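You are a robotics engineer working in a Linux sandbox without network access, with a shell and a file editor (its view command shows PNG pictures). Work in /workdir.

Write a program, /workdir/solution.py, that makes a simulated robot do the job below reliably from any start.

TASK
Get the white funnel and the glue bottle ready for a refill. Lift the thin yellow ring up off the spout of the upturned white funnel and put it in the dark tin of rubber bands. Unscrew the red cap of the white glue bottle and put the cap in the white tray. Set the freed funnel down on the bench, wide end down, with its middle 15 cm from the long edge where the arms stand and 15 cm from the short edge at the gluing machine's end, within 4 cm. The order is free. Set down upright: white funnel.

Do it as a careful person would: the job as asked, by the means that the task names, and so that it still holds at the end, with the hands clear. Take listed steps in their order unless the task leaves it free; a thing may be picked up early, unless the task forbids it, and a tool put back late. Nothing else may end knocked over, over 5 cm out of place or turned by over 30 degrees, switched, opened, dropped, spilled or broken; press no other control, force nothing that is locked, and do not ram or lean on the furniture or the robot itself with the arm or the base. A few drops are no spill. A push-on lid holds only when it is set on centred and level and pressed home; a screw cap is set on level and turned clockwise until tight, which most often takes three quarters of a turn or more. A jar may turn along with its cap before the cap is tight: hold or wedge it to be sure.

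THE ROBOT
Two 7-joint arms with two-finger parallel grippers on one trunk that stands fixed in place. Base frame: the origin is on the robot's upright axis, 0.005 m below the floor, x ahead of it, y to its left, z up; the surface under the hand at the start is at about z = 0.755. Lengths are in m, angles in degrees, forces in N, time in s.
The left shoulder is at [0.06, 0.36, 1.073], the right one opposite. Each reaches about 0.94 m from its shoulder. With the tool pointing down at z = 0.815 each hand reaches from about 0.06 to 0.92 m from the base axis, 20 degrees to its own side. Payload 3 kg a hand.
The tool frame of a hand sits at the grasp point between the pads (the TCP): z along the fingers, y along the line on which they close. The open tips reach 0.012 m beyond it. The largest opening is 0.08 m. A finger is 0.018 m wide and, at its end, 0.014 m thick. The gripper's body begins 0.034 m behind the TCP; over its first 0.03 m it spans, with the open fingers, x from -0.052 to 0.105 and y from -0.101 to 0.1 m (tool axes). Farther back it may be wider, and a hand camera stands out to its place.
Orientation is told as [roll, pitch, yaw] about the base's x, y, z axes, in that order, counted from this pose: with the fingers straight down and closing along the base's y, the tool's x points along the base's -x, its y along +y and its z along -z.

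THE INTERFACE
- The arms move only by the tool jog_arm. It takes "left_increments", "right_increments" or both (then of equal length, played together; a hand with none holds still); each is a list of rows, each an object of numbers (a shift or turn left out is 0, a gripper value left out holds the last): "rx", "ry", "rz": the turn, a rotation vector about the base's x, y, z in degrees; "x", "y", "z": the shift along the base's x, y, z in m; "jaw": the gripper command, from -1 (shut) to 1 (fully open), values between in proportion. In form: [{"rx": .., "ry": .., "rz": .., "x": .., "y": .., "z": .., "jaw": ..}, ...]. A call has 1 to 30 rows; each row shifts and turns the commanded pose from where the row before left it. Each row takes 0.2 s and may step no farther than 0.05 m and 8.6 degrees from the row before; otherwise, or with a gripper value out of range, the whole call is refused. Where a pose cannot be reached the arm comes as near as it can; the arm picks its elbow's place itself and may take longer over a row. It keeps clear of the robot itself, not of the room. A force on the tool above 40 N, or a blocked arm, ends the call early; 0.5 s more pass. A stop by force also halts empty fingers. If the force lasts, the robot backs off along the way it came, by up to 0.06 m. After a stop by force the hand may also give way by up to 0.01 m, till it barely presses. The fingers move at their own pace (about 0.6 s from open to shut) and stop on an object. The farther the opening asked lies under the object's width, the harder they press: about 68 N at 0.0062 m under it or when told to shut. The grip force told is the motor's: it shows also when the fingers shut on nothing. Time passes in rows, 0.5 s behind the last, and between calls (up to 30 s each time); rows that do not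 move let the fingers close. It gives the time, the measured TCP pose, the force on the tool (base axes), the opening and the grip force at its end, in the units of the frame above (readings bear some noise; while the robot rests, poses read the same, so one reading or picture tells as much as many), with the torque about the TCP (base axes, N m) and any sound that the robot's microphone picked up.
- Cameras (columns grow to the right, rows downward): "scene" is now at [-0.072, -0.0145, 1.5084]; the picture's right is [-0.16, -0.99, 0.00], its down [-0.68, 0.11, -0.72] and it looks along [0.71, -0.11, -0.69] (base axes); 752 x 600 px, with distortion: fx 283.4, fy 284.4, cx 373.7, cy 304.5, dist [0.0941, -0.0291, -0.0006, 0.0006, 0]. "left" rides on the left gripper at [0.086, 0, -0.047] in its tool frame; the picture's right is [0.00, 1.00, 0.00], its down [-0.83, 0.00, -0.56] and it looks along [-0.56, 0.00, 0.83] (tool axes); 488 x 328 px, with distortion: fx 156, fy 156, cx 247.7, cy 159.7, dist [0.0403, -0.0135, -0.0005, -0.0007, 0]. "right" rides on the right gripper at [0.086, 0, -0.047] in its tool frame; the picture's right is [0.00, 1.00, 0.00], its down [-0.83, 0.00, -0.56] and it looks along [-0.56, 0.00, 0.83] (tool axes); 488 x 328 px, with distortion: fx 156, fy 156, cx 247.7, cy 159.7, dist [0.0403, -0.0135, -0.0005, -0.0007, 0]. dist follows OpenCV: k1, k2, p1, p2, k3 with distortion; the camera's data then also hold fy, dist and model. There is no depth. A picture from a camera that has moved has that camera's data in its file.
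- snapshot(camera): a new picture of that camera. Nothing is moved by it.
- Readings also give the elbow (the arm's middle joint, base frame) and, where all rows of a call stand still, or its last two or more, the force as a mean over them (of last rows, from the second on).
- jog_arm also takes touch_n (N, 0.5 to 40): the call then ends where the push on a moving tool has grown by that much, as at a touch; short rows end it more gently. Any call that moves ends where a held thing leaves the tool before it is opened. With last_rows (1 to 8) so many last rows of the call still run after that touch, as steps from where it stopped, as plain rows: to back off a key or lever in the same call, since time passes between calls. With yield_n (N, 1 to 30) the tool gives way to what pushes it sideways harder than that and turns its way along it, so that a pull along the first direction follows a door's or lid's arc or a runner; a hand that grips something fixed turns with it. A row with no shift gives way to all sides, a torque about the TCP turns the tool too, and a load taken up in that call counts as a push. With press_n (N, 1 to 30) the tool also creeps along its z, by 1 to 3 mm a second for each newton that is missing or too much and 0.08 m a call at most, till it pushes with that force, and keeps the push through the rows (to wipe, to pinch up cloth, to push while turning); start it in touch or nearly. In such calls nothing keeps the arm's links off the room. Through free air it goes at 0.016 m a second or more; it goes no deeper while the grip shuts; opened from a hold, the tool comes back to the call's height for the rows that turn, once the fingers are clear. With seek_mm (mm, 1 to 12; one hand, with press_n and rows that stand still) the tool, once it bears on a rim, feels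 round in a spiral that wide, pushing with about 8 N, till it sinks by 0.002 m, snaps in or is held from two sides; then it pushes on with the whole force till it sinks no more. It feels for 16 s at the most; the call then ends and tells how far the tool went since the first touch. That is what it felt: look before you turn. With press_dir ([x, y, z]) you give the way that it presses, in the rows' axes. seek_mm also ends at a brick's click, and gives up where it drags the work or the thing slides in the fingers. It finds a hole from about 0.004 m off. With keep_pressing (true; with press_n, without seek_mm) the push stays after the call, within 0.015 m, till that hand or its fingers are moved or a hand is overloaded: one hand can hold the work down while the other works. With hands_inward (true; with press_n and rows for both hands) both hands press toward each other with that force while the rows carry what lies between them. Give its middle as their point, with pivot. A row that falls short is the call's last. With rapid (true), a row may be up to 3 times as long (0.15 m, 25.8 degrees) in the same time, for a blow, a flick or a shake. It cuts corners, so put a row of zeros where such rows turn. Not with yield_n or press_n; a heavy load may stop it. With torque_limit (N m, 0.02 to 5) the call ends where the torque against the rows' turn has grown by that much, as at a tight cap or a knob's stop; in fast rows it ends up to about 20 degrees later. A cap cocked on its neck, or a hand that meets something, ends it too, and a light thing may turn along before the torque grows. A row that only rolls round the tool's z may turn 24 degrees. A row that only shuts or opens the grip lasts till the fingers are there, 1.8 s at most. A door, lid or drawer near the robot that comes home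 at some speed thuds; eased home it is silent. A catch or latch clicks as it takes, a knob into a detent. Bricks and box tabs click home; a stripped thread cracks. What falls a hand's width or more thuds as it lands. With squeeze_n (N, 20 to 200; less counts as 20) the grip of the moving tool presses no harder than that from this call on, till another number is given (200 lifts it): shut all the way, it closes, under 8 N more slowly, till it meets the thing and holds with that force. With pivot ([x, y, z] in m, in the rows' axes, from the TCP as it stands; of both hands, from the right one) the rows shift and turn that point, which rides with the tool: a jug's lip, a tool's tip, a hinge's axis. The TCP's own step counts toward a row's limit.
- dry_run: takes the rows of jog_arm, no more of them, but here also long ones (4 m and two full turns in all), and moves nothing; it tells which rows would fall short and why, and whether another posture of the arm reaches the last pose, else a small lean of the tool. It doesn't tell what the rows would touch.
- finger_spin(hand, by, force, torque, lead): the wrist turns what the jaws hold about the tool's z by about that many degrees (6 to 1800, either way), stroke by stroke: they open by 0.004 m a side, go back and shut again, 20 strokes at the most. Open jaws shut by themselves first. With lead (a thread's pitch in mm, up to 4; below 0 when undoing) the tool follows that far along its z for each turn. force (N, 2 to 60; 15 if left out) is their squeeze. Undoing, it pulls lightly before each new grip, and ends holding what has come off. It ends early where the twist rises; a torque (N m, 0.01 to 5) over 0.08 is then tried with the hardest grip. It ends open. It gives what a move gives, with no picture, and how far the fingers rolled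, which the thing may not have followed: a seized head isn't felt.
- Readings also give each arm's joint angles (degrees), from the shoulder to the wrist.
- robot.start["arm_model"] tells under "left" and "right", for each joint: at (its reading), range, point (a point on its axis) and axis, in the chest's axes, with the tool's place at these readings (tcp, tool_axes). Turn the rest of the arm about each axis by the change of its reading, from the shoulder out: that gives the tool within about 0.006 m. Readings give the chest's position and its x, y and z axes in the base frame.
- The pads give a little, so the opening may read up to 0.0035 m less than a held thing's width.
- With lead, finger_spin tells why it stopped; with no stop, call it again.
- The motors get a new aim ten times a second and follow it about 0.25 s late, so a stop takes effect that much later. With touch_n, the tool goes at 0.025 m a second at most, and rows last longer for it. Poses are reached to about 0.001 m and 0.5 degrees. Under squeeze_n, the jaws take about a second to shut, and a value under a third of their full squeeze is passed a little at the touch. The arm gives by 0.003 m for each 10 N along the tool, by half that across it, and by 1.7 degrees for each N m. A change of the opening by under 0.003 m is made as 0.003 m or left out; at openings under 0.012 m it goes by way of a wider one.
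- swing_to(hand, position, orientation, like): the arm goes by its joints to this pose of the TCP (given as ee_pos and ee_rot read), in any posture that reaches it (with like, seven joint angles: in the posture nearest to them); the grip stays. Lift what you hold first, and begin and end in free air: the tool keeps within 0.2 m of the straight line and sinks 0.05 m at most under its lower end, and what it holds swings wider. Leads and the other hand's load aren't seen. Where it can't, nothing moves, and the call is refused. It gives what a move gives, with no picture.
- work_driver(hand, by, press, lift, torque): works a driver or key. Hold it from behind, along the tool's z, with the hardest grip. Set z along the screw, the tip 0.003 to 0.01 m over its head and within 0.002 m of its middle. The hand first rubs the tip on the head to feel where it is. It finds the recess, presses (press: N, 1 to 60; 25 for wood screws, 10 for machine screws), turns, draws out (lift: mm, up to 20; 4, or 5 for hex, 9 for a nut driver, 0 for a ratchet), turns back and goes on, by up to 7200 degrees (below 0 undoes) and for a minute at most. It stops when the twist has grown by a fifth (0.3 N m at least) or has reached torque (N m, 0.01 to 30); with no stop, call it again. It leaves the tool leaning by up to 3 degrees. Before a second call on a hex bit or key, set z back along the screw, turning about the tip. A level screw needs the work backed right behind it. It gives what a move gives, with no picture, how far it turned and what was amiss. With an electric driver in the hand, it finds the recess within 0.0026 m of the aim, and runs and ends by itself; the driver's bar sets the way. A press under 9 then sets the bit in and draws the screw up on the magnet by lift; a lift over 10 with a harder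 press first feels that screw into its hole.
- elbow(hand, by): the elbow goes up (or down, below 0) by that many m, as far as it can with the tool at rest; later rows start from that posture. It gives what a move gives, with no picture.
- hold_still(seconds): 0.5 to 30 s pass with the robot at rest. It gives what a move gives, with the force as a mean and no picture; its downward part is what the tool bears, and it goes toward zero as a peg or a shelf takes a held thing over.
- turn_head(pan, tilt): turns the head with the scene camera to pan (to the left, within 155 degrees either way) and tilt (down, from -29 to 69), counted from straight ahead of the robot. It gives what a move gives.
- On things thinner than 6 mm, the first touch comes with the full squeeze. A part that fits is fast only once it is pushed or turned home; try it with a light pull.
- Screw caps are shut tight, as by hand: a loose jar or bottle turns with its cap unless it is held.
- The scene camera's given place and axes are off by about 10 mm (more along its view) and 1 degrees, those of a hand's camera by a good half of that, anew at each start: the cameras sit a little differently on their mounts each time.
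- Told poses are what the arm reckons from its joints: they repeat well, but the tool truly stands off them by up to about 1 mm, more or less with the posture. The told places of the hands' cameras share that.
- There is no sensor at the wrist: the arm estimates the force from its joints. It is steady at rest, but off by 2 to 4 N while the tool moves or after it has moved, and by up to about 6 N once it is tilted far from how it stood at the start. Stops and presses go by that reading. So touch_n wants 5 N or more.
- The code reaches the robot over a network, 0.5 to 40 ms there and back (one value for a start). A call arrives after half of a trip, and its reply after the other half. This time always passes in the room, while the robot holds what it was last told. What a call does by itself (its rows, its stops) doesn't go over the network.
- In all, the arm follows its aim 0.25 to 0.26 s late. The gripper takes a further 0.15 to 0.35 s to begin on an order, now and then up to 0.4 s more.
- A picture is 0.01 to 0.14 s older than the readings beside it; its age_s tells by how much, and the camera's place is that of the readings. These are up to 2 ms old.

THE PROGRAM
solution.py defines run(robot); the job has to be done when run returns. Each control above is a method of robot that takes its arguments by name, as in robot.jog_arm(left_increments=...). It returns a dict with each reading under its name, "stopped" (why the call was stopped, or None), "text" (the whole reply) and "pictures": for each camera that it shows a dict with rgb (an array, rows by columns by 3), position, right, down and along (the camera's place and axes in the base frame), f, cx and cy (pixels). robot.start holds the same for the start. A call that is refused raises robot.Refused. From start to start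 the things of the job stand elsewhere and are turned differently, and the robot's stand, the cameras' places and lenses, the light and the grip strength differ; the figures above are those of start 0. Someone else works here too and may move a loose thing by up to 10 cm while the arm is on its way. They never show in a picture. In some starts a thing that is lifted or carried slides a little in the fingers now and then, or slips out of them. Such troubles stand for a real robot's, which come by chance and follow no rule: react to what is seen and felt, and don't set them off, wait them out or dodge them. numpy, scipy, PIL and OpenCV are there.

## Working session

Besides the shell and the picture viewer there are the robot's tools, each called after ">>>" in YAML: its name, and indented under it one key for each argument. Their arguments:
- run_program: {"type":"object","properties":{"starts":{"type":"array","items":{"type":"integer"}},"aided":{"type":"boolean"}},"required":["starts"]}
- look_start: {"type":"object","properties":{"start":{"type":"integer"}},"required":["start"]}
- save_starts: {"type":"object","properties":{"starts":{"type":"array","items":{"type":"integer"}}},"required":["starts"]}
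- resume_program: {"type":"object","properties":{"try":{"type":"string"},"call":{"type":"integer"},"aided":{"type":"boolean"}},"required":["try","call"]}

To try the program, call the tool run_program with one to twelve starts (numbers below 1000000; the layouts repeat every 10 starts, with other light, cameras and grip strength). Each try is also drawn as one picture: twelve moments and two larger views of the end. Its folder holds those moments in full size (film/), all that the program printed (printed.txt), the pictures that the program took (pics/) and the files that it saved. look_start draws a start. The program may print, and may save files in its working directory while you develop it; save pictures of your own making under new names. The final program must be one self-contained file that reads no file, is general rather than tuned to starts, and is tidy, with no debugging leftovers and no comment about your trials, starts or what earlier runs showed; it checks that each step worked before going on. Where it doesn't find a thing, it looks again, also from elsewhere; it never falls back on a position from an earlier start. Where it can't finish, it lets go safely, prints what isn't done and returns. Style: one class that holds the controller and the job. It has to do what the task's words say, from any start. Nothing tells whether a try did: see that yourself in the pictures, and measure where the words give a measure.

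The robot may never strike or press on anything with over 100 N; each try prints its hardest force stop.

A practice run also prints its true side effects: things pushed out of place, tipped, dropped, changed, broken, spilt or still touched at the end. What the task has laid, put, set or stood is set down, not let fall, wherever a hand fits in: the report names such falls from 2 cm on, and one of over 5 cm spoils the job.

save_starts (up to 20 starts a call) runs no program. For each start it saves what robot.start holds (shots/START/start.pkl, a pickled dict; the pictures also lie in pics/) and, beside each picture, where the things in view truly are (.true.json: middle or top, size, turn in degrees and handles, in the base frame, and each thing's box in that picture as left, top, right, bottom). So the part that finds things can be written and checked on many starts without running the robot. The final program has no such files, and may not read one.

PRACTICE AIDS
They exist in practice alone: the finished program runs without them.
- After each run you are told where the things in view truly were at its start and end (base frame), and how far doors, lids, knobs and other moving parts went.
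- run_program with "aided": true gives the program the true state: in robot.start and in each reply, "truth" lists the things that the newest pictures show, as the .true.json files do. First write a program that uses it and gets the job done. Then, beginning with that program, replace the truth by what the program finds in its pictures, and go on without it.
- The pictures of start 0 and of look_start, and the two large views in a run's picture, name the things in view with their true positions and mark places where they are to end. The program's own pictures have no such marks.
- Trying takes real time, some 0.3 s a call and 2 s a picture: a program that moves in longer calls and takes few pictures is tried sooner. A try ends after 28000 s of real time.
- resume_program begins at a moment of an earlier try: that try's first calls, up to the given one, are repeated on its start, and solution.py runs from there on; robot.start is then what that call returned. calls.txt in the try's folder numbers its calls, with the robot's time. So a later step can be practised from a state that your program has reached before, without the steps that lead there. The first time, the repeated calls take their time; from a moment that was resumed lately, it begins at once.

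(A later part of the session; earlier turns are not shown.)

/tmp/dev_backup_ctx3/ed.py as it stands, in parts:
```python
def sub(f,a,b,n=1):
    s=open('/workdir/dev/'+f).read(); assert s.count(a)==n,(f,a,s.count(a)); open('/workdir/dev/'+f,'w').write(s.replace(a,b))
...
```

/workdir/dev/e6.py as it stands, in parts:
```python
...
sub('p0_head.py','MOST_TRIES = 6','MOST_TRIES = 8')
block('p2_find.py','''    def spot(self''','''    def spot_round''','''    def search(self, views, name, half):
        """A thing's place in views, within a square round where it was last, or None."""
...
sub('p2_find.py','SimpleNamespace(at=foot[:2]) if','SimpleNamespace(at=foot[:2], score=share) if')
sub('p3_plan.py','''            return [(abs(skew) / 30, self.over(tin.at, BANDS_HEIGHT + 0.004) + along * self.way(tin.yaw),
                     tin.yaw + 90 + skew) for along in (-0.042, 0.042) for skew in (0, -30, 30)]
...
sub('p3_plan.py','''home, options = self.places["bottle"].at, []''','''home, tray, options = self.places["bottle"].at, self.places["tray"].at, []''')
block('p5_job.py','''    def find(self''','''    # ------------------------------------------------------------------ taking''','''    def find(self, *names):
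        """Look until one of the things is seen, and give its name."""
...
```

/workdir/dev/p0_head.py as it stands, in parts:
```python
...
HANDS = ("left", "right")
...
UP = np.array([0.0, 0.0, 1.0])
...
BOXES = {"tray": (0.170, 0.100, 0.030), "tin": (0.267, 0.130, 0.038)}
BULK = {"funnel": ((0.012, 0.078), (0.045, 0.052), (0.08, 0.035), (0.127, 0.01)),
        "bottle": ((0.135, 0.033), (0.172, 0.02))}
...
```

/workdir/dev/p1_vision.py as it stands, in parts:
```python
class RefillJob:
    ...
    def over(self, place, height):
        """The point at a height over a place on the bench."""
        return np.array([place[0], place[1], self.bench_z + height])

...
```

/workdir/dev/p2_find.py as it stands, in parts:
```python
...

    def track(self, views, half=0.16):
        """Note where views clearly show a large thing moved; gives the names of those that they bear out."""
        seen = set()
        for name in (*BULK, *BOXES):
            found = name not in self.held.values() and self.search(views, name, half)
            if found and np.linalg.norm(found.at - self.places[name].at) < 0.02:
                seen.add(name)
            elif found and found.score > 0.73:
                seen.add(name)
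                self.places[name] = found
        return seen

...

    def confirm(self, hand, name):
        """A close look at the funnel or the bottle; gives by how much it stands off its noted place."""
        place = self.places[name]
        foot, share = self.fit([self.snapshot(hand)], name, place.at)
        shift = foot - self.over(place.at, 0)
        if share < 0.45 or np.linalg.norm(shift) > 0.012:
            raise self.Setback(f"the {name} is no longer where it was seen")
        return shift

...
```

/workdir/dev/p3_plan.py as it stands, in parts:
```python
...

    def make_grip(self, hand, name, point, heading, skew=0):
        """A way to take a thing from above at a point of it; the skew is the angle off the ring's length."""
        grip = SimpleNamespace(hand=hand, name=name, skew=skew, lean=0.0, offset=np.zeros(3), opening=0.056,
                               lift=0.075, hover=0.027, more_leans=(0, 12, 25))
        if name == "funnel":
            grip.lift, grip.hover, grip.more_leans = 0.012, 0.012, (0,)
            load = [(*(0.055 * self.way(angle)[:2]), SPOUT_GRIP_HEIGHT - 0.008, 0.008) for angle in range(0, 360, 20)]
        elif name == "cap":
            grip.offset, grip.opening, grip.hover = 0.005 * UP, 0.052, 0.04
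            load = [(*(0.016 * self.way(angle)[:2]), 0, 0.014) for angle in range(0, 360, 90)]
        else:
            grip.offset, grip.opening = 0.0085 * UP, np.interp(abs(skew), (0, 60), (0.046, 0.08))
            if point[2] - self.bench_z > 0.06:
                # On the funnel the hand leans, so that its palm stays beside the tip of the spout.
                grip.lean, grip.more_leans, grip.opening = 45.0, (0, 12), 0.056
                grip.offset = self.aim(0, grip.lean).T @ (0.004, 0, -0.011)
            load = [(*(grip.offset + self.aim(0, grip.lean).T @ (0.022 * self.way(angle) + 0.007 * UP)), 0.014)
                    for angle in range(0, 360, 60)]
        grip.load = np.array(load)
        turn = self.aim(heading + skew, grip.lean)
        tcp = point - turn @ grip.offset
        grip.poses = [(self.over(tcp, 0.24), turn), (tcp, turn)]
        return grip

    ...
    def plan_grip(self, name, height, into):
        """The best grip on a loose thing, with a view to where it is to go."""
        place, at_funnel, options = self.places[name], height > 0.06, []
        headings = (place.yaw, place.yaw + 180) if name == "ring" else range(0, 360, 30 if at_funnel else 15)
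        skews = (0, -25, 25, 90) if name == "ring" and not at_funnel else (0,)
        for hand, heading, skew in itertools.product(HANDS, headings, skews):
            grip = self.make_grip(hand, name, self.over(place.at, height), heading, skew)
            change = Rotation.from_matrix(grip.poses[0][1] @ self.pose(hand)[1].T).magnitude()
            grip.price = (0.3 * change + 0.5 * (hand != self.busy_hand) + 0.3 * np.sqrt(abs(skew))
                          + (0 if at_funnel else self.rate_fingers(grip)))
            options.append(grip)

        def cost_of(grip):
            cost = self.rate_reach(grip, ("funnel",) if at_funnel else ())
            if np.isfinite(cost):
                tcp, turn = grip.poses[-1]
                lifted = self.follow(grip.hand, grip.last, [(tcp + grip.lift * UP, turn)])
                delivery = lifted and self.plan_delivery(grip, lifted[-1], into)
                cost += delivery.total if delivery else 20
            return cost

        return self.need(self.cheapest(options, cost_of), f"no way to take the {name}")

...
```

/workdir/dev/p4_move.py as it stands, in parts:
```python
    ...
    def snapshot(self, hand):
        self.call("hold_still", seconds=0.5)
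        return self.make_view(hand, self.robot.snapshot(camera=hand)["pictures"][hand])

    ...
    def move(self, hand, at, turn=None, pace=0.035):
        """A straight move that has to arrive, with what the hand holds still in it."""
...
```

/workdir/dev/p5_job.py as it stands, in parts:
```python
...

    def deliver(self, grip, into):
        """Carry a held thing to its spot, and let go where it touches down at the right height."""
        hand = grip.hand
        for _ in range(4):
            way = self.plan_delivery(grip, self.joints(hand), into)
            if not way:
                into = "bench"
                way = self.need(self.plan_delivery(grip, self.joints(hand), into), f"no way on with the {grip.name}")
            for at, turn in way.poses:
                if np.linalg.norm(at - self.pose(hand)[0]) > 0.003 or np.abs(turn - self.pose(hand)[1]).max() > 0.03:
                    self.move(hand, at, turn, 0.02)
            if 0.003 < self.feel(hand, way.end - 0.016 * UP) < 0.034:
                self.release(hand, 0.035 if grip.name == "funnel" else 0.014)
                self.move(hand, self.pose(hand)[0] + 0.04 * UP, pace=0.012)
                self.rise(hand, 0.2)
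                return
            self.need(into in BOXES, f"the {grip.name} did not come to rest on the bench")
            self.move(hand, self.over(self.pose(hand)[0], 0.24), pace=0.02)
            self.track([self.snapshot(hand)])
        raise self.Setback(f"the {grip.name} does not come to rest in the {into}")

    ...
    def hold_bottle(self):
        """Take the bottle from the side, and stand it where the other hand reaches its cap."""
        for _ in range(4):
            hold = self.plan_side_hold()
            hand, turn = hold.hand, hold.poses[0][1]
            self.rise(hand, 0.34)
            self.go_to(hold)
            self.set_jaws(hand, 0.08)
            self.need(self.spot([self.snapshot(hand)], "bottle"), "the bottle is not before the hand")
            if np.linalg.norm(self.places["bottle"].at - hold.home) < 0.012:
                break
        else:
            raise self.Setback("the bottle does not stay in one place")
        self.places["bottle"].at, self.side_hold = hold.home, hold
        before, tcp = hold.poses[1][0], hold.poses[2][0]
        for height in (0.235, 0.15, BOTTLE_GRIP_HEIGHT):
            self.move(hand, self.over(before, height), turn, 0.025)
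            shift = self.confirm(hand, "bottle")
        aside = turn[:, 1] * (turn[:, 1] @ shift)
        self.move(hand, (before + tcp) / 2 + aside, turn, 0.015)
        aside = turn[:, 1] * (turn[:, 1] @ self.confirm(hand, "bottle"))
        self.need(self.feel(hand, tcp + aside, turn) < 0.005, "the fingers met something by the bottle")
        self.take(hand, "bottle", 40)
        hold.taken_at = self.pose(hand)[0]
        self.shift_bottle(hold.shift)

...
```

```bash
cd /workdir && cat dev/build.sh dev/wrap.py dev/h_ind.py dev/ind.txt dev/lg.sh dev/t9.py dev/ld.py dev/ed.py dev/h_repick.py; ls runs/028_start30 runs/028_start31
```

```text
#!/bin/bash
cd /workdir/dev
if [ "$1" = final ]; then cat p[0-9]_*.py | grep -v '# DEV$' > ../solution.py
else cat p[0-9]_*.py > ../solution.py; if [ -n "$1" ]; then sed "/#HOOK/r $1" wrap.py; else cat wrap.py; fi >> ../solution.py; fi
python3 -m py_compile ../solution.py


def run(robot):
    import pickle,time,traceback
    LOG=open('log.txt','w'); T={}; views=[]; hist=[]
    N={'ring':'yellow pull ring','funnel':'white funnel','bottle':'glue bottle','tray':'white work tray','tin':'rubber band tin','cap':'red bottle cap'}
    def log(*a): print(*a,file=LOG,flush=True)
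    def mm(v): return np.round(np.asarray(v,float)*1e3,1).tolist()
    def note(x):
        for o in x.get('truth') or []:
            p=T.get(o['name'])
            if o['name'] in N.values() and p and (np.linalg.norm(np.subtract(p['centre'],o['centre']))>.004 or abs(p['tilt']-o['tilt'])>4): log('      TRUTH',o['name'],o['centre'],o['yaw'],o['tilt'])
            T[o['name']]=o
    def true(n):
        o=T.get(N[n])
        if not o: return np.full(2,np.nan)
        return np.array(o['centre'][:2])-(0.01*RefillJob.way(o['yaw'])[:2] if n=='funnel' else 0)
    class R:
        start=robot.start; Refused=robot.Refused; n=0
        def __getattr__(s,k):
            def f(**a):
                try: x=getattr(robot,k)(**a)
                except robot.Refused as e: log('  REFUSED',k,a.get('hand'),e); raise
                R.n+=1; note(x)
                if k not in('snapshot','hold_still'):
                    for h in HANDS:
                        if a.get('hand')==h or h+'_increments' in a:
                            log(' #%d %.0fs'%(R.n,x['time_s']),k[:5],h[0],x[h+'_ee_pos'],'F',x[h+'_wrist_force'],'g',x[h+'_finger_gap'],x[h+'_grasp_force'],'q',np.round(x[h+'_joint angles']).astype(int).tolist(),('like %s'%np.round(a['like']).astype(int).tolist()) if 'like' in a else '',x.get('fingers rolled',''),('STOP '+x['stopped'][:110]) if x['stopped'] else '')
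                return x
            return f
    note(robot.start)
    class J(RefillJob):
        def make_view(s,h,p):
            v=super().make_view(h,p); views.append(dict(hand=h,n=R.n,tool=v.tool,gap=v.gap,at=v.told_at,T={k:T.get(n) for k,n in N.items()})); return v
        def match(s,V,n,m,half,*a,**k):
            r=super().match(V,n,m,half,*a,**k); b=s.dbg
            if hasattr(b,'at'): log('   match v%d'%(len(views)-1),n,'%.2f'%b.score,'h %.3f'%b.height,'ok' if r else 'NO',b.at.round(3).tolist(),b.yaw,'err',mm(b.at-true(n)))
            return r
        def match_ring(s,V,m,half,*a,**k):
            r=super().match_ring(V,m,half,*a,**k); b=s.dbg
            if hasattr(b,'at'): log('   match v%d'%(len(views)-1),'ring','%.2f'%b.score,'h %.3f'%b.height,'ok' if r else 'NO',b.at.round(3).tolist(),b.yaw,'err',mm(b.at-true('ring')),'yawerr',(b.yaw-T[N['ring']]['yaw'])%180-90)
            return r
        def fit(s,V,n,p,*a,**k):
            r=super().fit(V,n,p,*a,**k); log('   fit v%d'%(len(views)-1),n,'%.2f'%r[1],r[0].round(4).tolist(),'err',mm(r[0][:2]-true(n))); return r
        def map_clutter(s,V):
            super().map_clutter(V); log('BENCH z %.4f'%s.bench_z,'true',T.get('bench back strip',{}).get('top'),'goal',s.goal().round(4).tolist())
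    def traced(name):
        f=getattr(RefillJob,name)
        def g(s,*a,**k):
            t=time.time(); depth[0]+=name.startswith('plan')
            if not name.startswith('plan'): log('>',name,[x for x in a if isinstance(x,(str,int,float))])
            try: r=f(s,*a,**k)
            except RefillJob.Setback as e: log('SETBACK in',name,e); raise
            finally: depth[0]-=name.startswith('plan')
            if name.startswith('plan') and not depth[0]: log('>',name,'%.1fs'%(time.time()-t),r and {k:(np.round(v,2).tolist() if not isinstance(v,str) else v) for k,v in vars(r).items() if k in('hand','price','total','shift','end')})
            return r
        setattr(J,name,g)
    depth=[0]
    for n in 'plan_grip plan_delivery plan_side_hold plan_cap_grip pick deliver hold_bottle unscrew leave_bottle let_go find'.split(): traced(n)
    def ofb(s,h):
        r=RefillJob.open_from_bottle(s,h); log('   CLING' if not r else '   free',s.dbg); return r
    J.open_from_bottle=ofb
    def restore(d):
        st=pickle.load(open('/workdir/runs/%s/state.pkl'%d,'rb'))
        for k in('mounts','wood','corner','bench_axes','bench_z','places','clutter','arms'): setattr(j,k,st[k])
        T.update({k:v for k,v in st['T'].items() if k not in T}); j.survey=lambda:None; j.call('hold_still',seconds=.5)
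    if 'arm_model' not in robot.start: J.read_arm=staticmethod(lambda s,h:None)
    j=J(R())
    #HOOK
    try: j.run()
    except Exception: log(traceback.format_exc()); print('CRASH')
    pickle.dump(dict(views=views,T=T,**{k:getattr(j,k) for k in('mounts','wood','corner','bench_axes','bench_z','places','clutter','arms')}),open('state.pkl','wb'))
    lay={(468,224):0,(561,-52):1,(418,149):2,(523,50):3,(470,109):4,(607,35):5,(585,-47):15,(458,202):6,(397,-31):7,(471,21):9}.get(tuple(int(round(v*1e3)) for v in true('ring')),8)
    plan=eval(open('/workdir/dev/ind.txt').read()).get(lay,{}); log('LAYOUT',lay,plan); cnt={}
    mh=j.move_hands
    def mh2(targets,pace=.035,**k):
        h=list(targets)[0]; n=j.held[h]
        if n:
            cnt[n]=cnt.get(n,0)+1; ev=plan.get((n,cnt[n]))
            if isinstance(ev,float):
                at,turn=targets[h]; p=j.pose(h)[0]; mh({h:(p+ev*(at-p),None)},pace); log('INDUCED loss',n)
                d=(at-p)/max(np.linalg.norm(at-p),1e-6)*pace*(ev<1); row=dict(zip('xyz',d.tolist()))
                j.call('jog_arm',**{h+'_increments':[dict(jaw=min(1,(j.gap(h)+.008)/.04-1)),row,row]}); j.set_jaws(h,0,30); j.state[h+'_grasp_force']=0
                return 'the held thing left the tool'
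            if isinstance(ev,tuple):
                log('INDUCED move',ev); j.places[ev[0]].at=j.places[ev[0]].at+ev[1]*j.way(j.places[ev[0]].yaw+ev[2])[:2]
        return mh(targets,pace,**k)
    j.move_hands=mh2
{0:{('cap',1):1.0,('funnel',3):.5},
 4:{('cap',2):1.0,('ring',2):('tin',.1,90)},
 6:{('cap',4):.5,('ring',2):.7},
 9:{('bottle',2):.5,('bottle',6):.5,('cap',2):('tray',.05,90)},
 1:{('cap',2):('tray',.1,90),('ring',2):('tin',.05,-90)}}
#!/bin/bash
# lg.sh run from to : compact log
sed -n "/$2/,/$3/p" /workdir/runs/$1/log.txt | grep -v -E '^   (match|fit)' | sed -E 's/ q \[[^]]*\]//; s/like \[[^]]*\]//; s/, / /g; s/jog_a //; s/(TRUTH )(yellow pull |white |red bottle |glue |rubber band )/\1/; s/^ +//; s/STOP stopped in row [0-9]+ \([a-z]+ hand\): the force on the tool changed.*/TOUCH/; s/STOP stopped in row [0-9]+ \([a-z]+ hand\): the (.{25}).*/STOP \1/; s/ +$//; s/0\././g' | cut -c1-${4:-130}
from ld import *
# usage: run name i j k...
ims=[]
for spec in sys.argv[2:]:
    d,name,idx=spec.split(':'); j,st,view=load('../runs/'+d)
    for i in map(int,idx.split(',')):
        v=view(i); im=cv2.resize(v.rgb,None,fx=1,fy=1)
        if name:
            o=v.T[name]; c=np.array(o['centre'][:2])-(0.01*j.way(o['yaw'])[:2] if name=='funnel' else 0)
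            P,_=j.outline(v,name,j.over(c,0))
            for p in j.project(v,P)[::2]: cv2.circle(im,(int(round(p[0])),int(round(p[1]))),0,(0,255,0),-1)
        ims.append(label(im,'%s v%d'%(d,i)))
tile(ims,int(sys.argv[1]))
import pickle,json,glob,os,sys,importlib.util,numpy as np,cv2
from types import SimpleNamespace
from PIL import Image
def module():
    src=''.join(open(f).read() for f in sorted(glob.glob('/workdir/dev/p[0-9]_*.py')))
    import types; m=types.ModuleType('sol'); exec(compile(src,'sol','exec'),m.__dict__); return m
S=module()
def load(d):
    st=pickle.load(open(d+'/state.pkl','rb'))
    j=S.RefillJob.__new__(S.RefillJob)
    for k in('mounts','wood','corner','bench_axes','bench_z','places','clutter','arms'): setattr(j,k,st[k])
    j.held=dict.fromkeys(S.HANDS)
    files=sorted((f for f in glob.glob(d+'/pics/*.png') if '/000_' not in f),key=lambda f:int(os.path.basename(f).split('_')[0]))
    def view(i):
        r=st['views'][i]; f=files[i][:-4]
        p=json.load(open(f+'.json')); p['rgb']=np.array(Image.open(f+'.png').convert('RGB'))
        j.pose=lambda h:r['tool']; j.gap=lambda h:r['gap']
        v=j.make_view(r['hand'],p); v.T=r['T']; v.file=f+'.png'; return v
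    return j,st,view
def tile(ims,cols,out='/workdir/dev/m.png'):
    h=max(i.shape[0] for i in ims); w=max(i.shape[1] for i in ims)
    rows=(len(ims)+cols-1)//cols; M=np.zeros((rows*h,cols*w,3),np.uint8)
    for k,i in enumerate(ims):
        if i.ndim==2: i=np.dstack([i]*3)
        M[k//cols*h:k//cols*h+i.shape[0],k%cols*w:k%cols*w+i.shape[1]]=i
    Image.fromarray(M).save(out)
def label(im,t):
    im=np.ascontiguousarray(im); cv2.putText(im,t,(2,11),0,.38,(0,0,255),1); return im
def sub(f,a,b,n=1):
    s=open('/workdir/dev/'+f).read(); assert s.count(a)==n,(f,a,s.count(a)); open('/workdir/dev/'+f,'w').write(s.replace(a,b))
def block(f,start,end,new):
    s=open('/workdir/dev/'+f).read(); a=s.index(start); b=s.index(end,a+1) if end else len(s); open('/workdir/dev/'+f,'w').write(s[:a]+new+s[b:])
    restore('010_start12'); j.busy_hand='left'
    for h in HANDS: j.snapshot(h)
    j.places['funnel'].at=true('funnel'); j.places['ring'].at=true('ring')
    def only():
        log('in tin',j.ring_is_in_tin()); j.put_ring_in_tin(); log('in tin',j.ring_is_in_tin())
    j.work=only
runs/028_start30:
calls.txt
film
film.png
log.txt
pics
printed.txt
solution.py
state.pkl

runs/028_start31:
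calls.txt
film
film.png
log.txt
pics
printed.txt
solution.py
state.pkl
```

```bash
cd /workdir && grep -n -E 'INDUCED|SETBACK' runs/028_start30/log.txt | head -30; awk '/INDUCED loss cap/{f=1} f{print; n++} n>75{exit}' runs/028_start30/log.txt | sed -E 's/ q \[[^]]*\]//; s/like \[[^]]*\]//' | cut -c1-150
```

```text
148:INDUCED loss funnel
153:SETBACK in deliver the funnel is not in the left hand
265:INDUCED loss cap
270:SETBACK in unscrew the cap is not in the left hand
309:SETBACK in hold_bottle the bottle is no longer where it was seen
342:SETBACK in hold_bottle the bottle is no longer where it was seen
375:SETBACK in hold_bottle the bottle is no longer where it was seen
408:SETBACK in hold_bottle the bottle is no longer where it was seen
441:SETBACK in hold_bottle the bottle is no longer where it was seen
474:SETBACK in hold_bottle the bottle is no longer where it was seen
507:SETBACK in hold_bottle the bottle is no longer where it was seen
INDUCED loss cap
      TRUTH red bottle cap [0.544, -0.083, 0.925] 5.0 0
 #151 222s jog_a l [0.5433, -0.0828, 0.9525] F [1.8, 0.0, 2.0] g 0.0426 0.0   
 #152 225s jog_a l [0.5433, -0.0828, 0.9525] F [1.7, 0.1, 1.9] g 0.0 27.2   
 #154 228s jog_a l [0.5433, -0.0828, 0.9525] F [1.7, 0.0, 1.9] g 0.04 0.0   
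SETBACK in unscrew the cap is not in the left hand
> let_go []
 #155 229s jog_a l [0.5431, -0.0822, 0.9982] F [0.6, -0.7, 2.0] g 0.04 0.0   
 #156 232s swing l [0.4598, 0.47, 1.1193] F [-0.4, -0.5, 1.5] g 0.04 0.0   
> leave_bottle []
 #159 235s jog_a r [0.545, -0.0864, 0.8289] F [-3.4, -2.2, -0.7] g 0.08 0.0   
   free (0.0626, 0, array([247.22395,  82.34311], dtype=float32))
 #162 237s jog_a r [0.574, -0.1664, 0.8299] F [-2.9, -1.4, 0.3] g 0.08 0.1   
 #163 239s jog_a r [0.574, -0.166, 1.0997] F [-3.7, -0.4, -0.6] g 0.08 0.0   
> find ['cap', 'bottle']
 #164 242s swing r [0.4594, -0.4699, 1.1189] F [0.3, 0.4, -1.9] g 0.08 0.0   
 #165 245s swing l [0.53, -0.0696, 1.011] F [0.6, 1.0, 2.5] g 0.04 0.0   
   match v37 funnel 0.88 h 0.003 ok [0.575, 0.198] 0.0 err [2.9, 2.7]
   fit v37 funnel 0.95 [0.5719, 0.196, 0.7585] err [-0.1, 1.1]
   fit v37 funnel 0.95 [0.5719, 0.196, 0.7585] err [-0.1, 1.1]
   match v37 bottle 0.97 h 0.165 ok [0.546, -0.083] 0.0 err [1.8, -0.1]
   fit v37 bottle 1.00 [0.5435, -0.0826, 0.7592] err [-0.5, 0.4]
   fit v37 bottle 1.00 [0.5435, -0.0826, 0.7593] err [-0.5, 0.4]
   match v37 tray 0.59 h 0.026 ok [0.768, -0.012] 99.0 err [1.0, 21.0]
   match v37 tin 0.76 h 0.030 ok [0.861, 0.165] 111.0 err [11.0, -1.0]
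   match v37 cap 0.00 h 0.012 NO [0.459, -0.242] 0.0 err [-84.7, -158.7]
   match v37 cap 0.00 h 0.044 NO [0.915, 0.192] 0.0 err [371.0, 275.0]
   match v37 bottle 0.97 h 0.165 ok [0.546, -0.083] 0.0 err [1.8, -0.1]
   fit v37 bottle 1.00 [0.5435, -0.0826, 0.7592] err [-0.5, 0.4]
   fit v37 bottle 1.00 [0.5435, -0.0826, 0.7593] err [-0.5, 0.4]
> hold_bottle []
> plan_side_hold 0.1s {'hand': 'right', 'shift': [0.0, 0.0, 0.0], 'price': 0.08, 'total': 0.45}
 #168 250s swing l [0.4604, 0.4692, 1.1189] F [-1.9, 2.3, 1.1] g 0.04 0.1   
 #169 253s swing r [0.5737, -0.1661, 1.0992] F [-5.4, -3.4, -1.4] g 0.08 0.0   
 #170 254s jog_a r [0.5737, -0.1662, 1.0991] F [-5.5, -3.4, -1.4] g 0.08 0.0   
   match v38 bottle 0.97 h 0.165 ok [0.544, -0.083] 0.0 err [-0.5, 0.4]
   fit v38 bottle 1.00 [0.5447, -0.0836, 0.759] err [0.7, -0.6]
   fit v38 bottle 1.00 [0.5447, -0.0836, 0.759] err [0.7, -0.6]
 #173 256s jog_a r [0.5736, -0.1666, 0.9929] F [-3.0, -2.5, -0.3] g 0.08 0.1   
   fit v39 bottle 1.00 [0.5448, -0.0845, 0.7591] err [0.8, -1.5]
 #176 258s jog_a r [0.5735, -0.1652, 0.9092] F [-4.2, -1.8, 0.0] g 0.08 0.0   
   fit v40 bottle 0.99 [0.5448, -0.0857, 0.7593] err [0.8, -2.7]
 #179 261s jog_a r [0.5743, -0.1668, 0.8284] F [-4.1, -2.8, -0.8] g 0.08 0.0   
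   fit v41 bottle 0.79 [0.548, -0.0959, 0.7592] err [4.0, -12.9]
SETBACK in hold_bottle the bottle is no longer where it was seen
> let_go []
> leave_bottle []
 #182 263s jog_a r [0.5743, -0.1669, 0.8288] F [-4.1, -2.7, -0.9] g 0.08 0.1   
 #183 264s jog_a r [0.5743, -0.1669, 0.8288] F [-4.2, -2.7, -0.8] g 0.08 0.1   
 #184 266s jog_a r [0.5742, -0.1663, 1.0994] F [-4.8, -3.4, -1.1] g 0.08 0.1   
> find ['bottle']
 #185 268s swing r [0.5725, -0.0664, 0.9952] F [-1.6, -2.7, 0.9] g 0.08 0.0   
   match v42 funnel 0.68 h 0.003 ok [0.56, 0.207] 0.0 err [-12.1, 11.7]
   fit v42 funnel 1.00 [0.5719, 0.1947, 0.7588] err [-0.1, -0.2]
   fit v42 funnel 1.00 [0.5719, 0.1947, 0.7588] err [-0.1, -0.2]
   match v42 bottle 1.00 h 0.165 ok [0.544, -0.083] 0.0 err [-0.5, 0.4]
   fit v42 bottle 1.00 [0.5441, -0.0831, 0.7589] err [0.1, -0.1]
   fit v42 bottle 1.00 [0.5441, -0.0831, 0.7589] err [0.1, -0.1]
   match v42 tray 0.33 h 0.026 NO [0.75, -0.021] 105.0 err [-17.0, 12.0]
   match v42 tin -0.21 h 0.030 NO [0.696, 0.009] 42.0 err [-154.0, -157.0]
   match v42 bottle 1.00 h 0.165 ok [0.544, -0.083] 0.0 err [-0.5, 0.4]
   fit v42 bottle 1.00 [0.5441, -0.0831, 0.7589] err [0.1, -0.1]
   fit v42 bottle 1.00 [0.5441, -0.0831, 0.7589] err [0.1, -0.1]
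> hold_bottle []
> plan_side_hold 0.1s {'hand': 'right', 'shift': [0.0, 0.0, 0.0], 'price': 0.08, 'total': 0.45}
 #188 272s jog_a r [0.5723, -0.0664, 1.0989] F [-1.4, -1.9, -0.5] g 0.08 0.0   
 #189 274s swing r [0.5742, -0.1667, 1.0991] F [-4.0, -2.4, -1.8] g 0.08 0.1   
 #190 275s jog_a r [0.5744, -0.1666, 1.0991] F [-3.7, -2.3, -1.8] g 0.08 0.1   
   match v43 bottle 0.96 h 0.165 ok [0.544, -0.083] 0.0 err [0.1, -0.1]
   fit v43 bottle 1.00 [0.5447, -0.0833, 0.759] err [0.7, -0.3]
   fit v43 bottle 1.00 [0.5447, -0.0833, 0.759] err [0.7, -0.3]
 #193 278s jog_a r [0.5743, -0.1669, 0.993] F [-3.9, -2.7, 0.0] g 0.08 0.0   
   fit v44 bottle 1.00 [0.545, -0.0848, 0.7591] err [1.0, -1.8]
 #196 280s jog_a r [0.5736, -0.1669, 0.9097] F [-2.9, -1.4, -0.2] g 0.08 0.1   
   fit v45 bottle 1.00 [0.5452, -0.0862, 0.7594] err [1.2, -3.2]
 #199 282s jog_a r [0.5745, -0.1663, 0.8288] F [-2.5, -2.7, 0.8] g 0.08 0.0   
```

```bash
cd /workdir && awk '/INDUCED move/{f=1} f{print; n++} n>48{exit}' runs/028_start31/log.txt | sed -E 's/ q \[[^]]*\]//; s/like \[[^]]*\]//' | cut -c1-150
```

```text
INDUCED move ('tin', 0.05, -90)
      TRUTH yellow pull ring [0.56, -0.053, 0.888] -174.0 0
 #46 61s jog_a r [0.5604, -0.0481, 0.8999] F [0.6, 0.2, 0.6] g 0.0278 18.8   
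> deliver ['tin']
> plan_delivery 0.3s {'price': 1.3, 'end': [0.89, -0.08, 0.79], 'total': 3.18}
      TRUTH yellow pull ring [0.643, -0.058, 0.887] -150.0 1
 #47 62s jog_a r [0.6416, -0.0545, 0.899] F [-0.1, -0.4, -0.4] g 0.0278 18.1   
      TRUTH yellow pull ring [0.758, -0.067, 0.802] -118.0 0
 #48 65s jog_a r [0.7545, -0.0648, 0.8138] F [-0.5, 0.4, -0.9] g 0.0278 18.1   
      TRUTH yellow pull ring [0.89, -0.075, 0.804] -80.0 0
 #49 67s jog_a r [0.886, -0.0763, 0.8152] F [1.2, 0.7, -1.8] g 0.0278 18.1   
      TRUTH yellow pull ring [0.89, -0.075, 0.78] -80.0 2
 #50 70s jog_a r [0.8859, -0.0757, 0.7918] F [0.5, 0.3, -0.3] g 0.0278 18.1   STOP stopped in row 13 (right hand): the force on the tool changed by as
 #51 71s jog_a r [0.8863, -0.0757, 0.7918] F [0.3, 0.2, -0.6] g 0.0278 18.3   STOP stopped in row 3 (right hand): the force on the tool changed by as 
      TRUTH yellow pull ring [0.89, -0.075, 0.78] -81.0 12
 #52 72s jog_a r [0.8863, -0.0757, 0.7917] F [0.2, 0.2, -0.9] g 0.0419 0.1   
 #53 74s jog_a r [0.8863, -0.0763, 0.8315] F [0.5, 0.3, -1.6] g 0.0419 0.1   
 #54 75s jog_a r [0.8859, -0.0758, 0.9405] F [1.0, 0.4, -1.0] g 0.0419 0.1   
> find ['ring']
   match v15 funnel -0.37 h 0.003 NO [0.72, 0.107] 0.0 err [160.2, 159.8]
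   fit v15 funnel 0.00 [0.5611, -0.052, 0.7405] err [1.2, 0.8]
   fit v15 bottle 0.00 [0.4083, -0.2206, 0.7405] err [2.3, -0.6]
   match v15 tray 0.20 h 0.026 NO [0.861, -0.327] 36.0 err [162.0, -143.0]
   match v15 tin 0.40 h 0.030 NO [0.826, 0.005] 99.0 err [4.4, 10.8]
   match v15 funnel -0.37 h 0.003 NO [0.72, 0.107] 0.0 err [160.2, 159.8]
   fit v15 funnel 0.00 [0.5611, -0.052, 0.7405] err [1.2, 0.8]
   match v15 ring 0.00 h 0.073 NO [0.539, -0.074] 0.0 err [-350.9, 1.0] yawerr -9.0
   match v15 ring 0.92 h 0.036 ok [0.891, -0.075] 12.0 err [1.4, -0.2] yawerr 3.0
> find ['tin']
   match v16 funnel -0.38 h 0.003 NO [0.72, 0.107] 0.0 err [160.2, 159.8]
   fit v16 funnel 0.00 [0.5611, -0.052, 0.7405] err [1.2, 0.8]
   fit v16 bottle 0.00 [0.4083, -0.2206, 0.7405] err [2.3, -0.6]
   match v16 tray 0.19 h 0.026 NO [0.861, -0.327] 36.0 err [162.0, -143.0]
   match v16 tin 0.40 h 0.030 NO [0.829, 0.005] 99.0 err [7.4, 10.8]
 #59 80s jog_a r [0.8856, -0.0767, 0.981] F [1.4, -0.2, -2.6] g 0.0419 0.2   
 #60 84s swing r [0.7326, -0.062, 1.0294] F [1.9, 0.1, -0.4] g 0.0419 0.2   
   match v17 funnel 0.05 h 0.003 NO [0.714, -0.088] 0.0 err [154.2, -35.2]
   fit v17 funnel 0.00 [0.5611, -0.052, 0.7405] err [1.2, 0.8]
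   fit v17 bottle 0.00 [0.4083, -0.2206, 0.7405] err [2.3, -0.6]
   match v17 tray 0.58 h 0.026 ok [0.714, -0.174] 93.0 err [15.0, 10.0]
   match v17 tin 0.85 h 0.030 ok [0.826, -0.004] 96.0 err [4.4, 1.8]
> pick ['ring', 0.036000000000000004, 'tin']
SETBACK in plan_grip no way to take the ring
SETBACK in pick no way to take the ring
> let_go []
> find ['ring']
 #63 87s jog_a r [0.7413, -0.126, 1.029] F [0.8, 0.5, -0.3] g 0.0419 0.0   
   match v18 funnel 0.10 h 0.003 NO [0.714, -0.088] 0.0 err [154.2, -35.2]
   fit v18 funnel 0.00 [0.5611, -0.052, 0.7405] err [1.2, 0.8]
```

```bash
cd /workdir/dev && cat > /tmp/e.py <<'EOF'
from ed import *
sub('p2_find.py','''    def confirm(self, hand, name):''','''    def confirm(self, hand, name, slack=0.012):''')
sub('p2_find.py','''np.linalg.norm(shift) > 0.012:''','''np.linalg.norm(shift) > slack:''')
sub('p5_job.py','''            shift = self.confirm(hand, "bottle")
''','''            shift = self.confirm(hand, "bottle", 0.025)
''')
sub('p5_job.py','''(turn[:, 1] @ self.confirm(hand, "bottle"))''','''(turn[:, 1] @ self.confirm(hand, "bottle", 0.02))''')
# leaning grips for far places
sub('p3_plan.py','''    def make_grip(self, hand, name, point, heading, skew=0):''','''    def make_grip(self, hand, name, point, heading, skew=0, lean=0):''')
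sub('p3_plan.py','''skew=skew, lean=0.0, offset''','''skew=skew, lean=lean, offset''')
sub('p3_plan.py','''            grip.offset, grip.opening = 0.0085 * UP, np.interp(abs(skew), (0, 60), (0.046, 0.08))
''','''            grip.offset = 0.0085 * UP + np.sin(np.radians(lean)) * np.array([-0.012, 0, 0.0035])
            grip.opening = np.interp(abs(skew), (0, 60), (0.046, 0.08))
''')
sub('p3_plan.py','''        for hand, heading, skew in itertools.product(HANDS, headings, skews):
            grip = self.make_grip(hand, name, self.over(place.at, height), heading, skew)
''','''        for hand, heading, skew, lean in itertools.product(HANDS, headings, skews, (0,) if at_funnel else (0, 30)):
            grip = self.make_grip(hand, name, self.over(place.at, height), heading, skew, lean)
''')
sub('p3_plan.py','''0.3 * np.sqrt(abs(skew))
''','''0.3 * np.sqrt(abs(skew)) + lean / 10
''')
sub('p5_job.py','''                    self.move(hand, at, turn, 0.02)
            if 0.003 <''','''                    self.move(hand, at, turn, 0.02)
            if into in BOXES and self.has_moved(hand, into):
                continue
            if 0.003 <''')
sub('p5_job.py','''    def deliver(self, grip, into):''','''    def has_moved(self, hand, name):
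        """Whether a hand's camera shows a large thing away from its noted place."""
        noted = self.places[name]
        self.track([self.snapshot(hand)], names=(name,))
        return self.places[name] is not noted

    def deliver(self, grip, into):''')
sub('p2_find.py','''    def track(self, views, half=0.16):''','''    def track(self, views, half=0.16, names=(*BULK, *BOXES)):''')
sub('p2_find.py','''        seen = set()
        for name in (*BULK, *BOXES):''','''        seen = set()
        for name in names:''')
EOF
PYTHONPATH=. python3 /tmp/e.py && cat > ind.txt <<'EOF'
{0:{('cap',1):1.0},
 1:{('ring',2):('tin',.05,-90)},
 2:{('ring',6):.5},
 7:{('ring',5):.1,('cap',2):('tray',.04,90)},
 8:{('ring',4):.9,('cap',5):.8},
 15:{('ring',4):.9,('cap',5):.8}}
EOF
./build.sh h_ind.py; grep -h -A3 'plan_delivery' ../runs/0{09,10,26}_start*/log.txt | grep plan_delivery | cut -c1-100 | sort | uniq | awk '{print $7,$8,$9}' | sort | uniq -c | sort -k2 | tail -40
```

```text
      1 [0.68, -0.01, 0.76],
      1 [0.69, -0.16, 0.76],
      1 [0.69, -0.16, 0.77],
      1 [0.7, -0.04, 0.76],
      1 [0.7, -0.05, 0.76],
      2 [0.7, -0.15, 0.78],
      2 [0.7, 0.13, 0.76],
      1 [0.7, 0.13, 0.77],
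      2 [0.71, -0.04, 0.76],
      1 [0.71, -0.05, 0.76],
      1 [0.71, -0.05, 0.77],
      1 [0.72, -0.04, 0.76],
      2 [0.72, -0.04, 0.77],
      3 [0.75, -0.01, 0.77],
      1 [0.76, 0.16, 0.78],
      1 [0.77, 0.0, 0.76],
      1 [0.77, 0.2, 0.8],
      1 [0.78, 0.2, 0.79],
      1 [0.78, 0.2, 0.8],
      1 [0.79, 0.15, 0.8],
      1 [0.79, 0.16, 0.79],
      2 [0.79, 0.16, 0.8],
      1 [0.79, 0.17, 0.79],
      1 [0.79, 0.18, 0.8],
      1 [0.8, 0.05, 0.78],
      1 [0.8, 0.16, 0.79],
      1 [0.81, -0.05, 0.79],
      1 [0.81, 0.07, 0.78],
      1 [0.81, 0.1, 0.79],
      1 [0.81, 0.14, 0.79],
      1 [0.82, -0.05, 0.79],
      1 [0.82, 0.07, 0.79],
      1 [0.82, 0.12, 0.78],
      1 [0.82, 0.16, 0.79],
      1 [0.83, 0.11, 0.79],
      1 [0.84, 0.15, 0.8],
      1 [0.84, 0.22, 0.78],
      1 [0.85, 0.11, 0.79],
      1 [0.85, 0.12, 0.79],
      1 [0.85, 0.2, 0.79],
```

>>> run_program:
  starts: [30,31,32,37,38,25]
  aided: true

```text
start 30: the program ran to its end; ended at 462 s after 268 calls; force stops 0; side effects: none; picture: runs/029_start30/film.png
truly, at the start (base frame, m): yellow pull ring middle [0.468, 0.224, 0.832], turned -90.0 degrees; rubber band tin middle [0.85, 0.166, 0.777], turned 110.0 degrees; glue bottle middle [0.543, -0.083, 0.842], turned 44.0 degrees; white work tray middle [0.767, -0.033, 0.773], turned 95.0 degrees; white funnel middle [0.468, 0.214, 0.821], turned -90.0 degrees; bench back strip top [0.602, -0.355, 0.758], turned 95.0 degrees; red bottle cap middle [0.543, -0.083, 0.922], turned 44.0 degrees; batch card middle [0.772, -0.219, 0.767], turned 104.0 degrees; glued block of batch cards middle [0.768, -0.224, 0.763], turned 97.0 degrees; rubber stamp middle [0.777, -0.349, 0.799], turned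 95.0 degrees; glue pot lid middle [0.923, -0.042, 0.842], turned 95.0 degrees
truly, at the end (base frame, m): yellow pull ring middle [0.831, 0.243, 0.796], turned 108.0 degrees; rubber band tin middle [0.856, 0.17, 0.777], turned 109.0 degrees; glue bottle middle [0.547, -0.085, 0.842], turned 61.0 degrees; white work tray middle [0.767, -0.033, 0.773], turned 95.0 degrees; white funnel middle [0.571, 0.185, 0.821], turned -90.0 degrees; bench back strip top [0.602, -0.355, 0.758], turned 95.0 degrees
truly, parts that move: roller head turns from 0 (shut) to 9 (open) degrees: -0 at the start, -0 to -0 on the way, -0 at the end
Setback: the ring is not in the left hand
Setback: the fingers met something by the ring
Setback: the cap is not in the left hand
Done.

start 31: the program ran to its end; ended at 322 s after 212 calls; force stops 0; side effects: none; picture: runs/029_start31/film.png
truly, at the start (base frame, m): yellow pull ring middle [0.561, -0.052, 0.813], turned -173.0 degrees; rubber band tin middle [0.822, -0.006, 0.759], turned 98.0 degrees; glue bottle middle [0.406, -0.22, 0.824], turned -68.0 degrees; white work tray middle [0.699, -0.184, 0.755], turned 83.0 degrees; white funnel middle [0.551, -0.054, 0.802], turned -173.0 degrees; bench back strip top [0.47, -0.464, 0.74], turned 83.0 degrees; red bottle cap middle [0.406, -0.22, 0.903], turned -68.0 degrees; rubber stamp middle [0.642, -0.494, 0.78], turned 83.0 degrees; batch card middle [0.665, -0.366, 0.749], turned 92.0 degrees; glued block of batch cards middle [0.66, -0.37, 0.745], turned 85.0 degrees; tangle of rubber bands middle [0.78, 0.074, 0.759], turned 98.0 degrees; glue pot lid middle [0.85, -0.225, 0.824], turned 83.0 degrees; tally sheet middle [0.8, -0.369, 0.754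], its own corners [[0.877, -0.448, 0.753], [0.901, -0.323, 0.754], [0.724, -0.289, 0.754], [0.7, -0.415, 0.753]], 100% lying open; tangle of rubber bands middle [0.84, 0.082, 0.759], turned 98.0 degrees
truly, at the end (base frame, m): yellow pull ring middle [0.889, -0.075, 0.779], turned -80.0 degrees; rubber band tin middle [0.823, -0.006, 0.759], turned 98.0 degrees; glue bottle middle [0.406, -0.22, 0.824], turned -63.0 degrees; white work tray middle [0.699, -0.184, 0.755], turned 83.0 degrees; white funnel middle [0.548, 0.08, 0.802], turned -173.0 degrees; bench back strip top [0.47, -0.464, 0.74], turned 83.0 degrees; rubber stamp middle [0.642, -0.494, 0.78], turned 83.0 degrees; batch card middle [0.665, -0.366, 0.749], turned 92.0 degrees; glued block of batch cards middle [0.66, -0.37, 0.745], turned 85.0 degrees; small shoe heel middle [0.624, -0.639, 0.749], turned -71.0 degrees; large shoe heel middle [0.698, -0.579, 0.752], turned -6.0 degrees; large shoe heel middle [0.603, -0.691, 0.748], turned 86.0 degrees
truly, parts that move: power knob turns from 0 (shut) to 90 (open) degrees: 0 at the start, 0 to 0 on the way, 0 at the end
Setback: no way to take the ring
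Setback: no way to take the ring
Setback: no way to take the ring
Setback: no way to take the ring
Setback: no way to take the ring
Setback: no way to take the ring
Setback: no way to take the ring
Not done: the ring is not in the tin

start 32: the program ran to its end; ended at 300 s after 190 calls; force stops 0; side effects: none; picture: runs/029_start32/film.png
truly, at the start (base frame, m): yellow pull ring middle [0.418, 0.15, 0.825], turned 126.0 degrees; rubber band tin middle [0.773, 0.201, 0.771], turned 110.0 degrees; glue bottle middle [0.605, -0.317, 0.836], turned 118.0 degrees; white work tray middle [0.532, -0.125, 0.767], turned 162.0 degrees; white funnel middle [0.412, 0.158, 0.814], turned 126.0 degrees; bench back strip top [0.522, -0.318, 0.752], turned 95.0 degrees; red bottle cap middle [0.605, -0.317, 0.915], turned 118.0 degrees; batch card middle [0.693, -0.182, 0.761], turned 104.0 degrees; glued block of batch cards middle [0.689, -0.188, 0.757], turned 97.0 degrees; rubber stamp middle [0.697, -0.313, 0.792], turned 95.0 degrees; tangle of rubber bands middle [0.716, 0.271, 0.771], turned 110.0 degrees; tangle of rubber bands middle [0.745, 0.19, 0.771], turned 110.0 degrees; tangle of rubber bands middle [0.774, 0.111, 0.771], turned 110.0 degrees; tangle of rubber bands middle [0.773, 0.292, 0.771], turned 110.0 degrees; tangle of rubber bands middle [0.801, 0.212, 0.771], turned 110.0 degrees; tally sheet middle [0.826, -0.158, 0.766], its own corners [[0.917, -0.22, 0.765], [0.915, -0.092, 0.766], [0.735, -0.095, 0.766], [0.737, -0.223, 0.765]], 100% lying open
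truly, at the end (base frame, m): yellow pull ring middle [0.776, 0.204, 0.789], turned 108.0 degrees; rubber band tin middle [0.773, 0.201, 0.771], turned 110.0 degrees; glue bottle middle [0.605, -0.316, 0.836], turned 118.0 degrees; white work tray middle [0.532, -0.125, 0.767], turned 162.0 degrees; white funnel middle [0.489, 0.241, 0.814], turned 126.0 degrees; bench back strip top [0.522, -0.318, 0.752], turned 95.0 degrees; large shoe heel middle [0.699, -0.514, 0.759], turned 98.0 degrees; small shoe heel middle [0.708, -0.458, 0.761], turned -60.0 degrees; rubber stamp middle [0.697, -0.313, 0.792], turned 95.0 degrees; medium shoe heel middle [0.721, -0.574, 0.763], turned 116.0 degrees
truly, parts that move: power knob turns from 0 (shut) to 90 (open) degrees: 0 at the start, 0 to 0 on the way, 0 at the end
Setback: the ring is not in the left hand
Setback: the cap is not in the left hand
Done.

start 37: the program ran to its end; ended at 308 s after 205 calls; force stops 0; side effects: none; picture: runs/029_start37/film.png
truly, at the start (base frame, m): yellow pull ring middle [0.397, -0.031, 0.814], turned 4.0 degrees; rubber band tin middle [0.753, 0.192, 0.76], turned 111.0 degrees; glue bottle middle [0.427, -0.307, 0.825], turned 127.0 degrees; white work tray middle [0.673, -0.008, 0.756], turned 96.0 degrees; white funnel middle [0.407, -0.03, 0.804], turned 4.0 degrees; bench back strip top [0.512, -0.332, 0.741], turned 96.0 degrees; red bottle cap middle [0.427, -0.307, 0.905], turned 127.0 degrees; batch card middle [0.68, -0.193, 0.75], turned 105.0 degrees; glued block of batch cards middle [0.677, -0.199, 0.746], turned 98.0 degrees; rubber stamp middle [0.687, -0.323, 0.782], turned 96.0 degrees; tangle of rubber bands middle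 [0.726, 0.18, 0.761], turned 111.0 degrees; tangle of rubber bands middle [0.695, 0.261, 0.761], turned 111.0 degrees; tangle of rubber bands middle [0.756, 0.102, 0.761], turned 111.0 degrees; tangle of rubber bands middle [0.781, 0.203, 0.761], turned 111.0 degrees; glue pot lid middle [0.83, -0.015, 0.825], turned 96.0 degrees
truly, at the end (base frame, m): yellow pull ring middle [0.756, 0.193, 0.779], turned -66.0 degrees; rubber band tin middle [0.754, 0.192, 0.76], turned 111.0 degrees; glue bottle middle [0.429, -0.308, 0.825], turned 134.0 degrees; white work tray middle [0.675, -0.009, 0.756], turned 96.0 degrees; white funnel middle [0.487, 0.217, 0.804], turned 4.0 degrees; bench back strip top [0.512, -0.332, 0.741], turned 96.0 degrees; large shoe heel middle [0.693, -0.525, 0.749], turned 99.0 degrees; small shoe heel middle [0.701, -0.469, 0.751], turned -58.0 degrees; rubber stamp middle [0.687, -0.323, 0.782], turned 96.0 degrees; medium shoe heel middle [0.716, -0.584, 0.752], turned 117.0 degrees
Setback: the ring is not in the left hand
Done.

start 38: the program ran to its end; ended at 353 s after 222 calls; force stops 0; side effects: none; picture: runs/029_start38/film.png
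truly, at the start (base frame, m): yellow pull ring middle [0.498, -0.126, 0.814], turned -155.0 degrees; rubber band tin middle [0.812, 0.015, 0.759], turned 99.0 degrees; glue bottle middle [0.457, -0.315, 0.824], turned 125.0 degrees; white work tray middle [0.691, -0.163, 0.755], turned 84.0 degrees; white funnel middle [0.489, -0.13, 0.803], turned -155.0 degrees; bench back strip top [0.464, -0.445, 0.74], turned 84.0 degrees; red bottle cap middle [0.457, -0.315, 0.904], turned 125.0 degrees; rubber stamp middle [0.637, -0.474, 0.781], turned 84.0 degrees; batch card middle [0.658, -0.345, 0.749], turned 93.0 degrees; glued block of batch cards middle [0.653, -0.35, 0.745], turned 86.0 degrees; small shoe heel middle [0.619, -0.619, 0.75], turned -71.0 degrees; large shoe heel middle [0.693, -0.558, 0.753], turned -6.0 degrees
truly, at the end (base frame, m): yellow pull ring middle [0.805, 0.095, 0.777], turned -108.0 degrees; rubber band tin middle [0.814, 0.018, 0.759], turned 98.0 degrees; glue bottle middle [0.456, -0.315, 0.824], turned 125.0 degrees; white work tray middle [0.691, -0.163, 0.755], turned 84.0 degrees; white funnel middle [0.533, 0.096, 0.803], turned -155.0 degrees; bench back strip top [0.464, -0.445, 0.74], turned 84.0 degrees; rubber stamp middle [0.637, -0.474, 0.781], turned 84.0 degrees; small shoe heel middle [0.619, -0.619, 0.75], turned -71.0 degrees; glued block of batch cards middle [0.653, -0.35, 0.745], turned 86.0 degrees; batch card middle [0.658, -0.345, 0.749], turned 93.0 degrees; large shoe heel middle [0.599, -0.671, 0.748], turned 87.0 degrees; large shoe heel middle [0.693, -0.558, 0.753], turned -6.0 degrees
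Setback: the ring is not in the right hand
Setback: the cap is not in the right hand
Done.

start 25: the program ran to its end; ended at 433 s after 300 calls; force stops 0; side effects: pull ring was dropped, not set down; yellow pull ring was let fall 6 cm into its place; picture: runs/029_start25/film.png
truly, at the start (base frame, m): yellow pull ring middle [0.585, -0.047, 0.816], turned 103.0 degrees; rubber band tin middle [0.808, 0.147, 0.762], turned 108.0 degrees; glue bottle middle [0.441, -0.353, 0.827], turned -168.0 degrees; white work tray middle [0.717, -0.048, 0.758], turned 93.0 degrees; white funnel middle [0.583, -0.038, 0.805], turned 103.0 degrees; bench back strip top [0.537, -0.362, 0.743], turned 93.0 degrees; red bottle cap middle [0.441, -0.353, 0.906], turned -168.0 degrees; tangle of rubber bands middle [0.753, 0.219, 0.762], turned 108.0 degrees; tangle of rubber bands middle [0.78, 0.137, 0.762], turned 108.0 degrees; batch card middle [0.713, -0.233, 0.752], turned 102.0 degrees; rubber stamp middle [0.712, -0.363, 0.783], turned 93.0 degrees; glued block of batch cards middle [0.709, -0.238, 0.748], turned 95.0 degrees; tangle of rubber bands middle [0.811, 0.237, 0.762], turned 108.0 degrees; tangle of rubber bands middle [0.805, 0.057, 0.762], turned 108.0 degrees; tangle of rubber bands middle [0.836, 0.157, 0.762], turned 108.0 degrees; tangle of rubber bands middle [0.862, 0.076, 0.762], turned 108.0 degrees
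truly, at the end (base frame, m): yellow pull ring middle [0.715, 0.064, 0.745], turned 111.0 degrees; rubber band tin middle [0.808, 0.147, 0.762], turned 108.0 degrees; glue bottle middle [0.441, -0.353, 0.827], turned -168.0 degrees; white work tray middle [0.72, -0.05, 0.758], turned 93.0 degrees; white funnel middle [0.528, 0.2, 0.805], turned 103.0 degrees; bench back strip top [0.537, -0.362, 0.743], turned 93.0 degrees; rubber stamp middle [0.712, -0.363, 0.783], turned 93.0 degrees; small shoe heel middle [0.718, -0.509, 0.752], turned -62.0 degrees; large shoe heel middle [0.707, -0.565, 0.751], turned 96.0 degrees
Setback: the ring is not in the left hand
Setback: the fingers met something by the ring
Setback: the fingers met something by the ring
Setback: the fingers met something by the ring
Setback: the fingers met something by the ring
Setback: the fingers met something by the ring
Setback: the fingers met something by the ring
Setback: the fingers met something by the ring
Setback: the cap is not in the right hand
Not done: the ring is not in the tin
```

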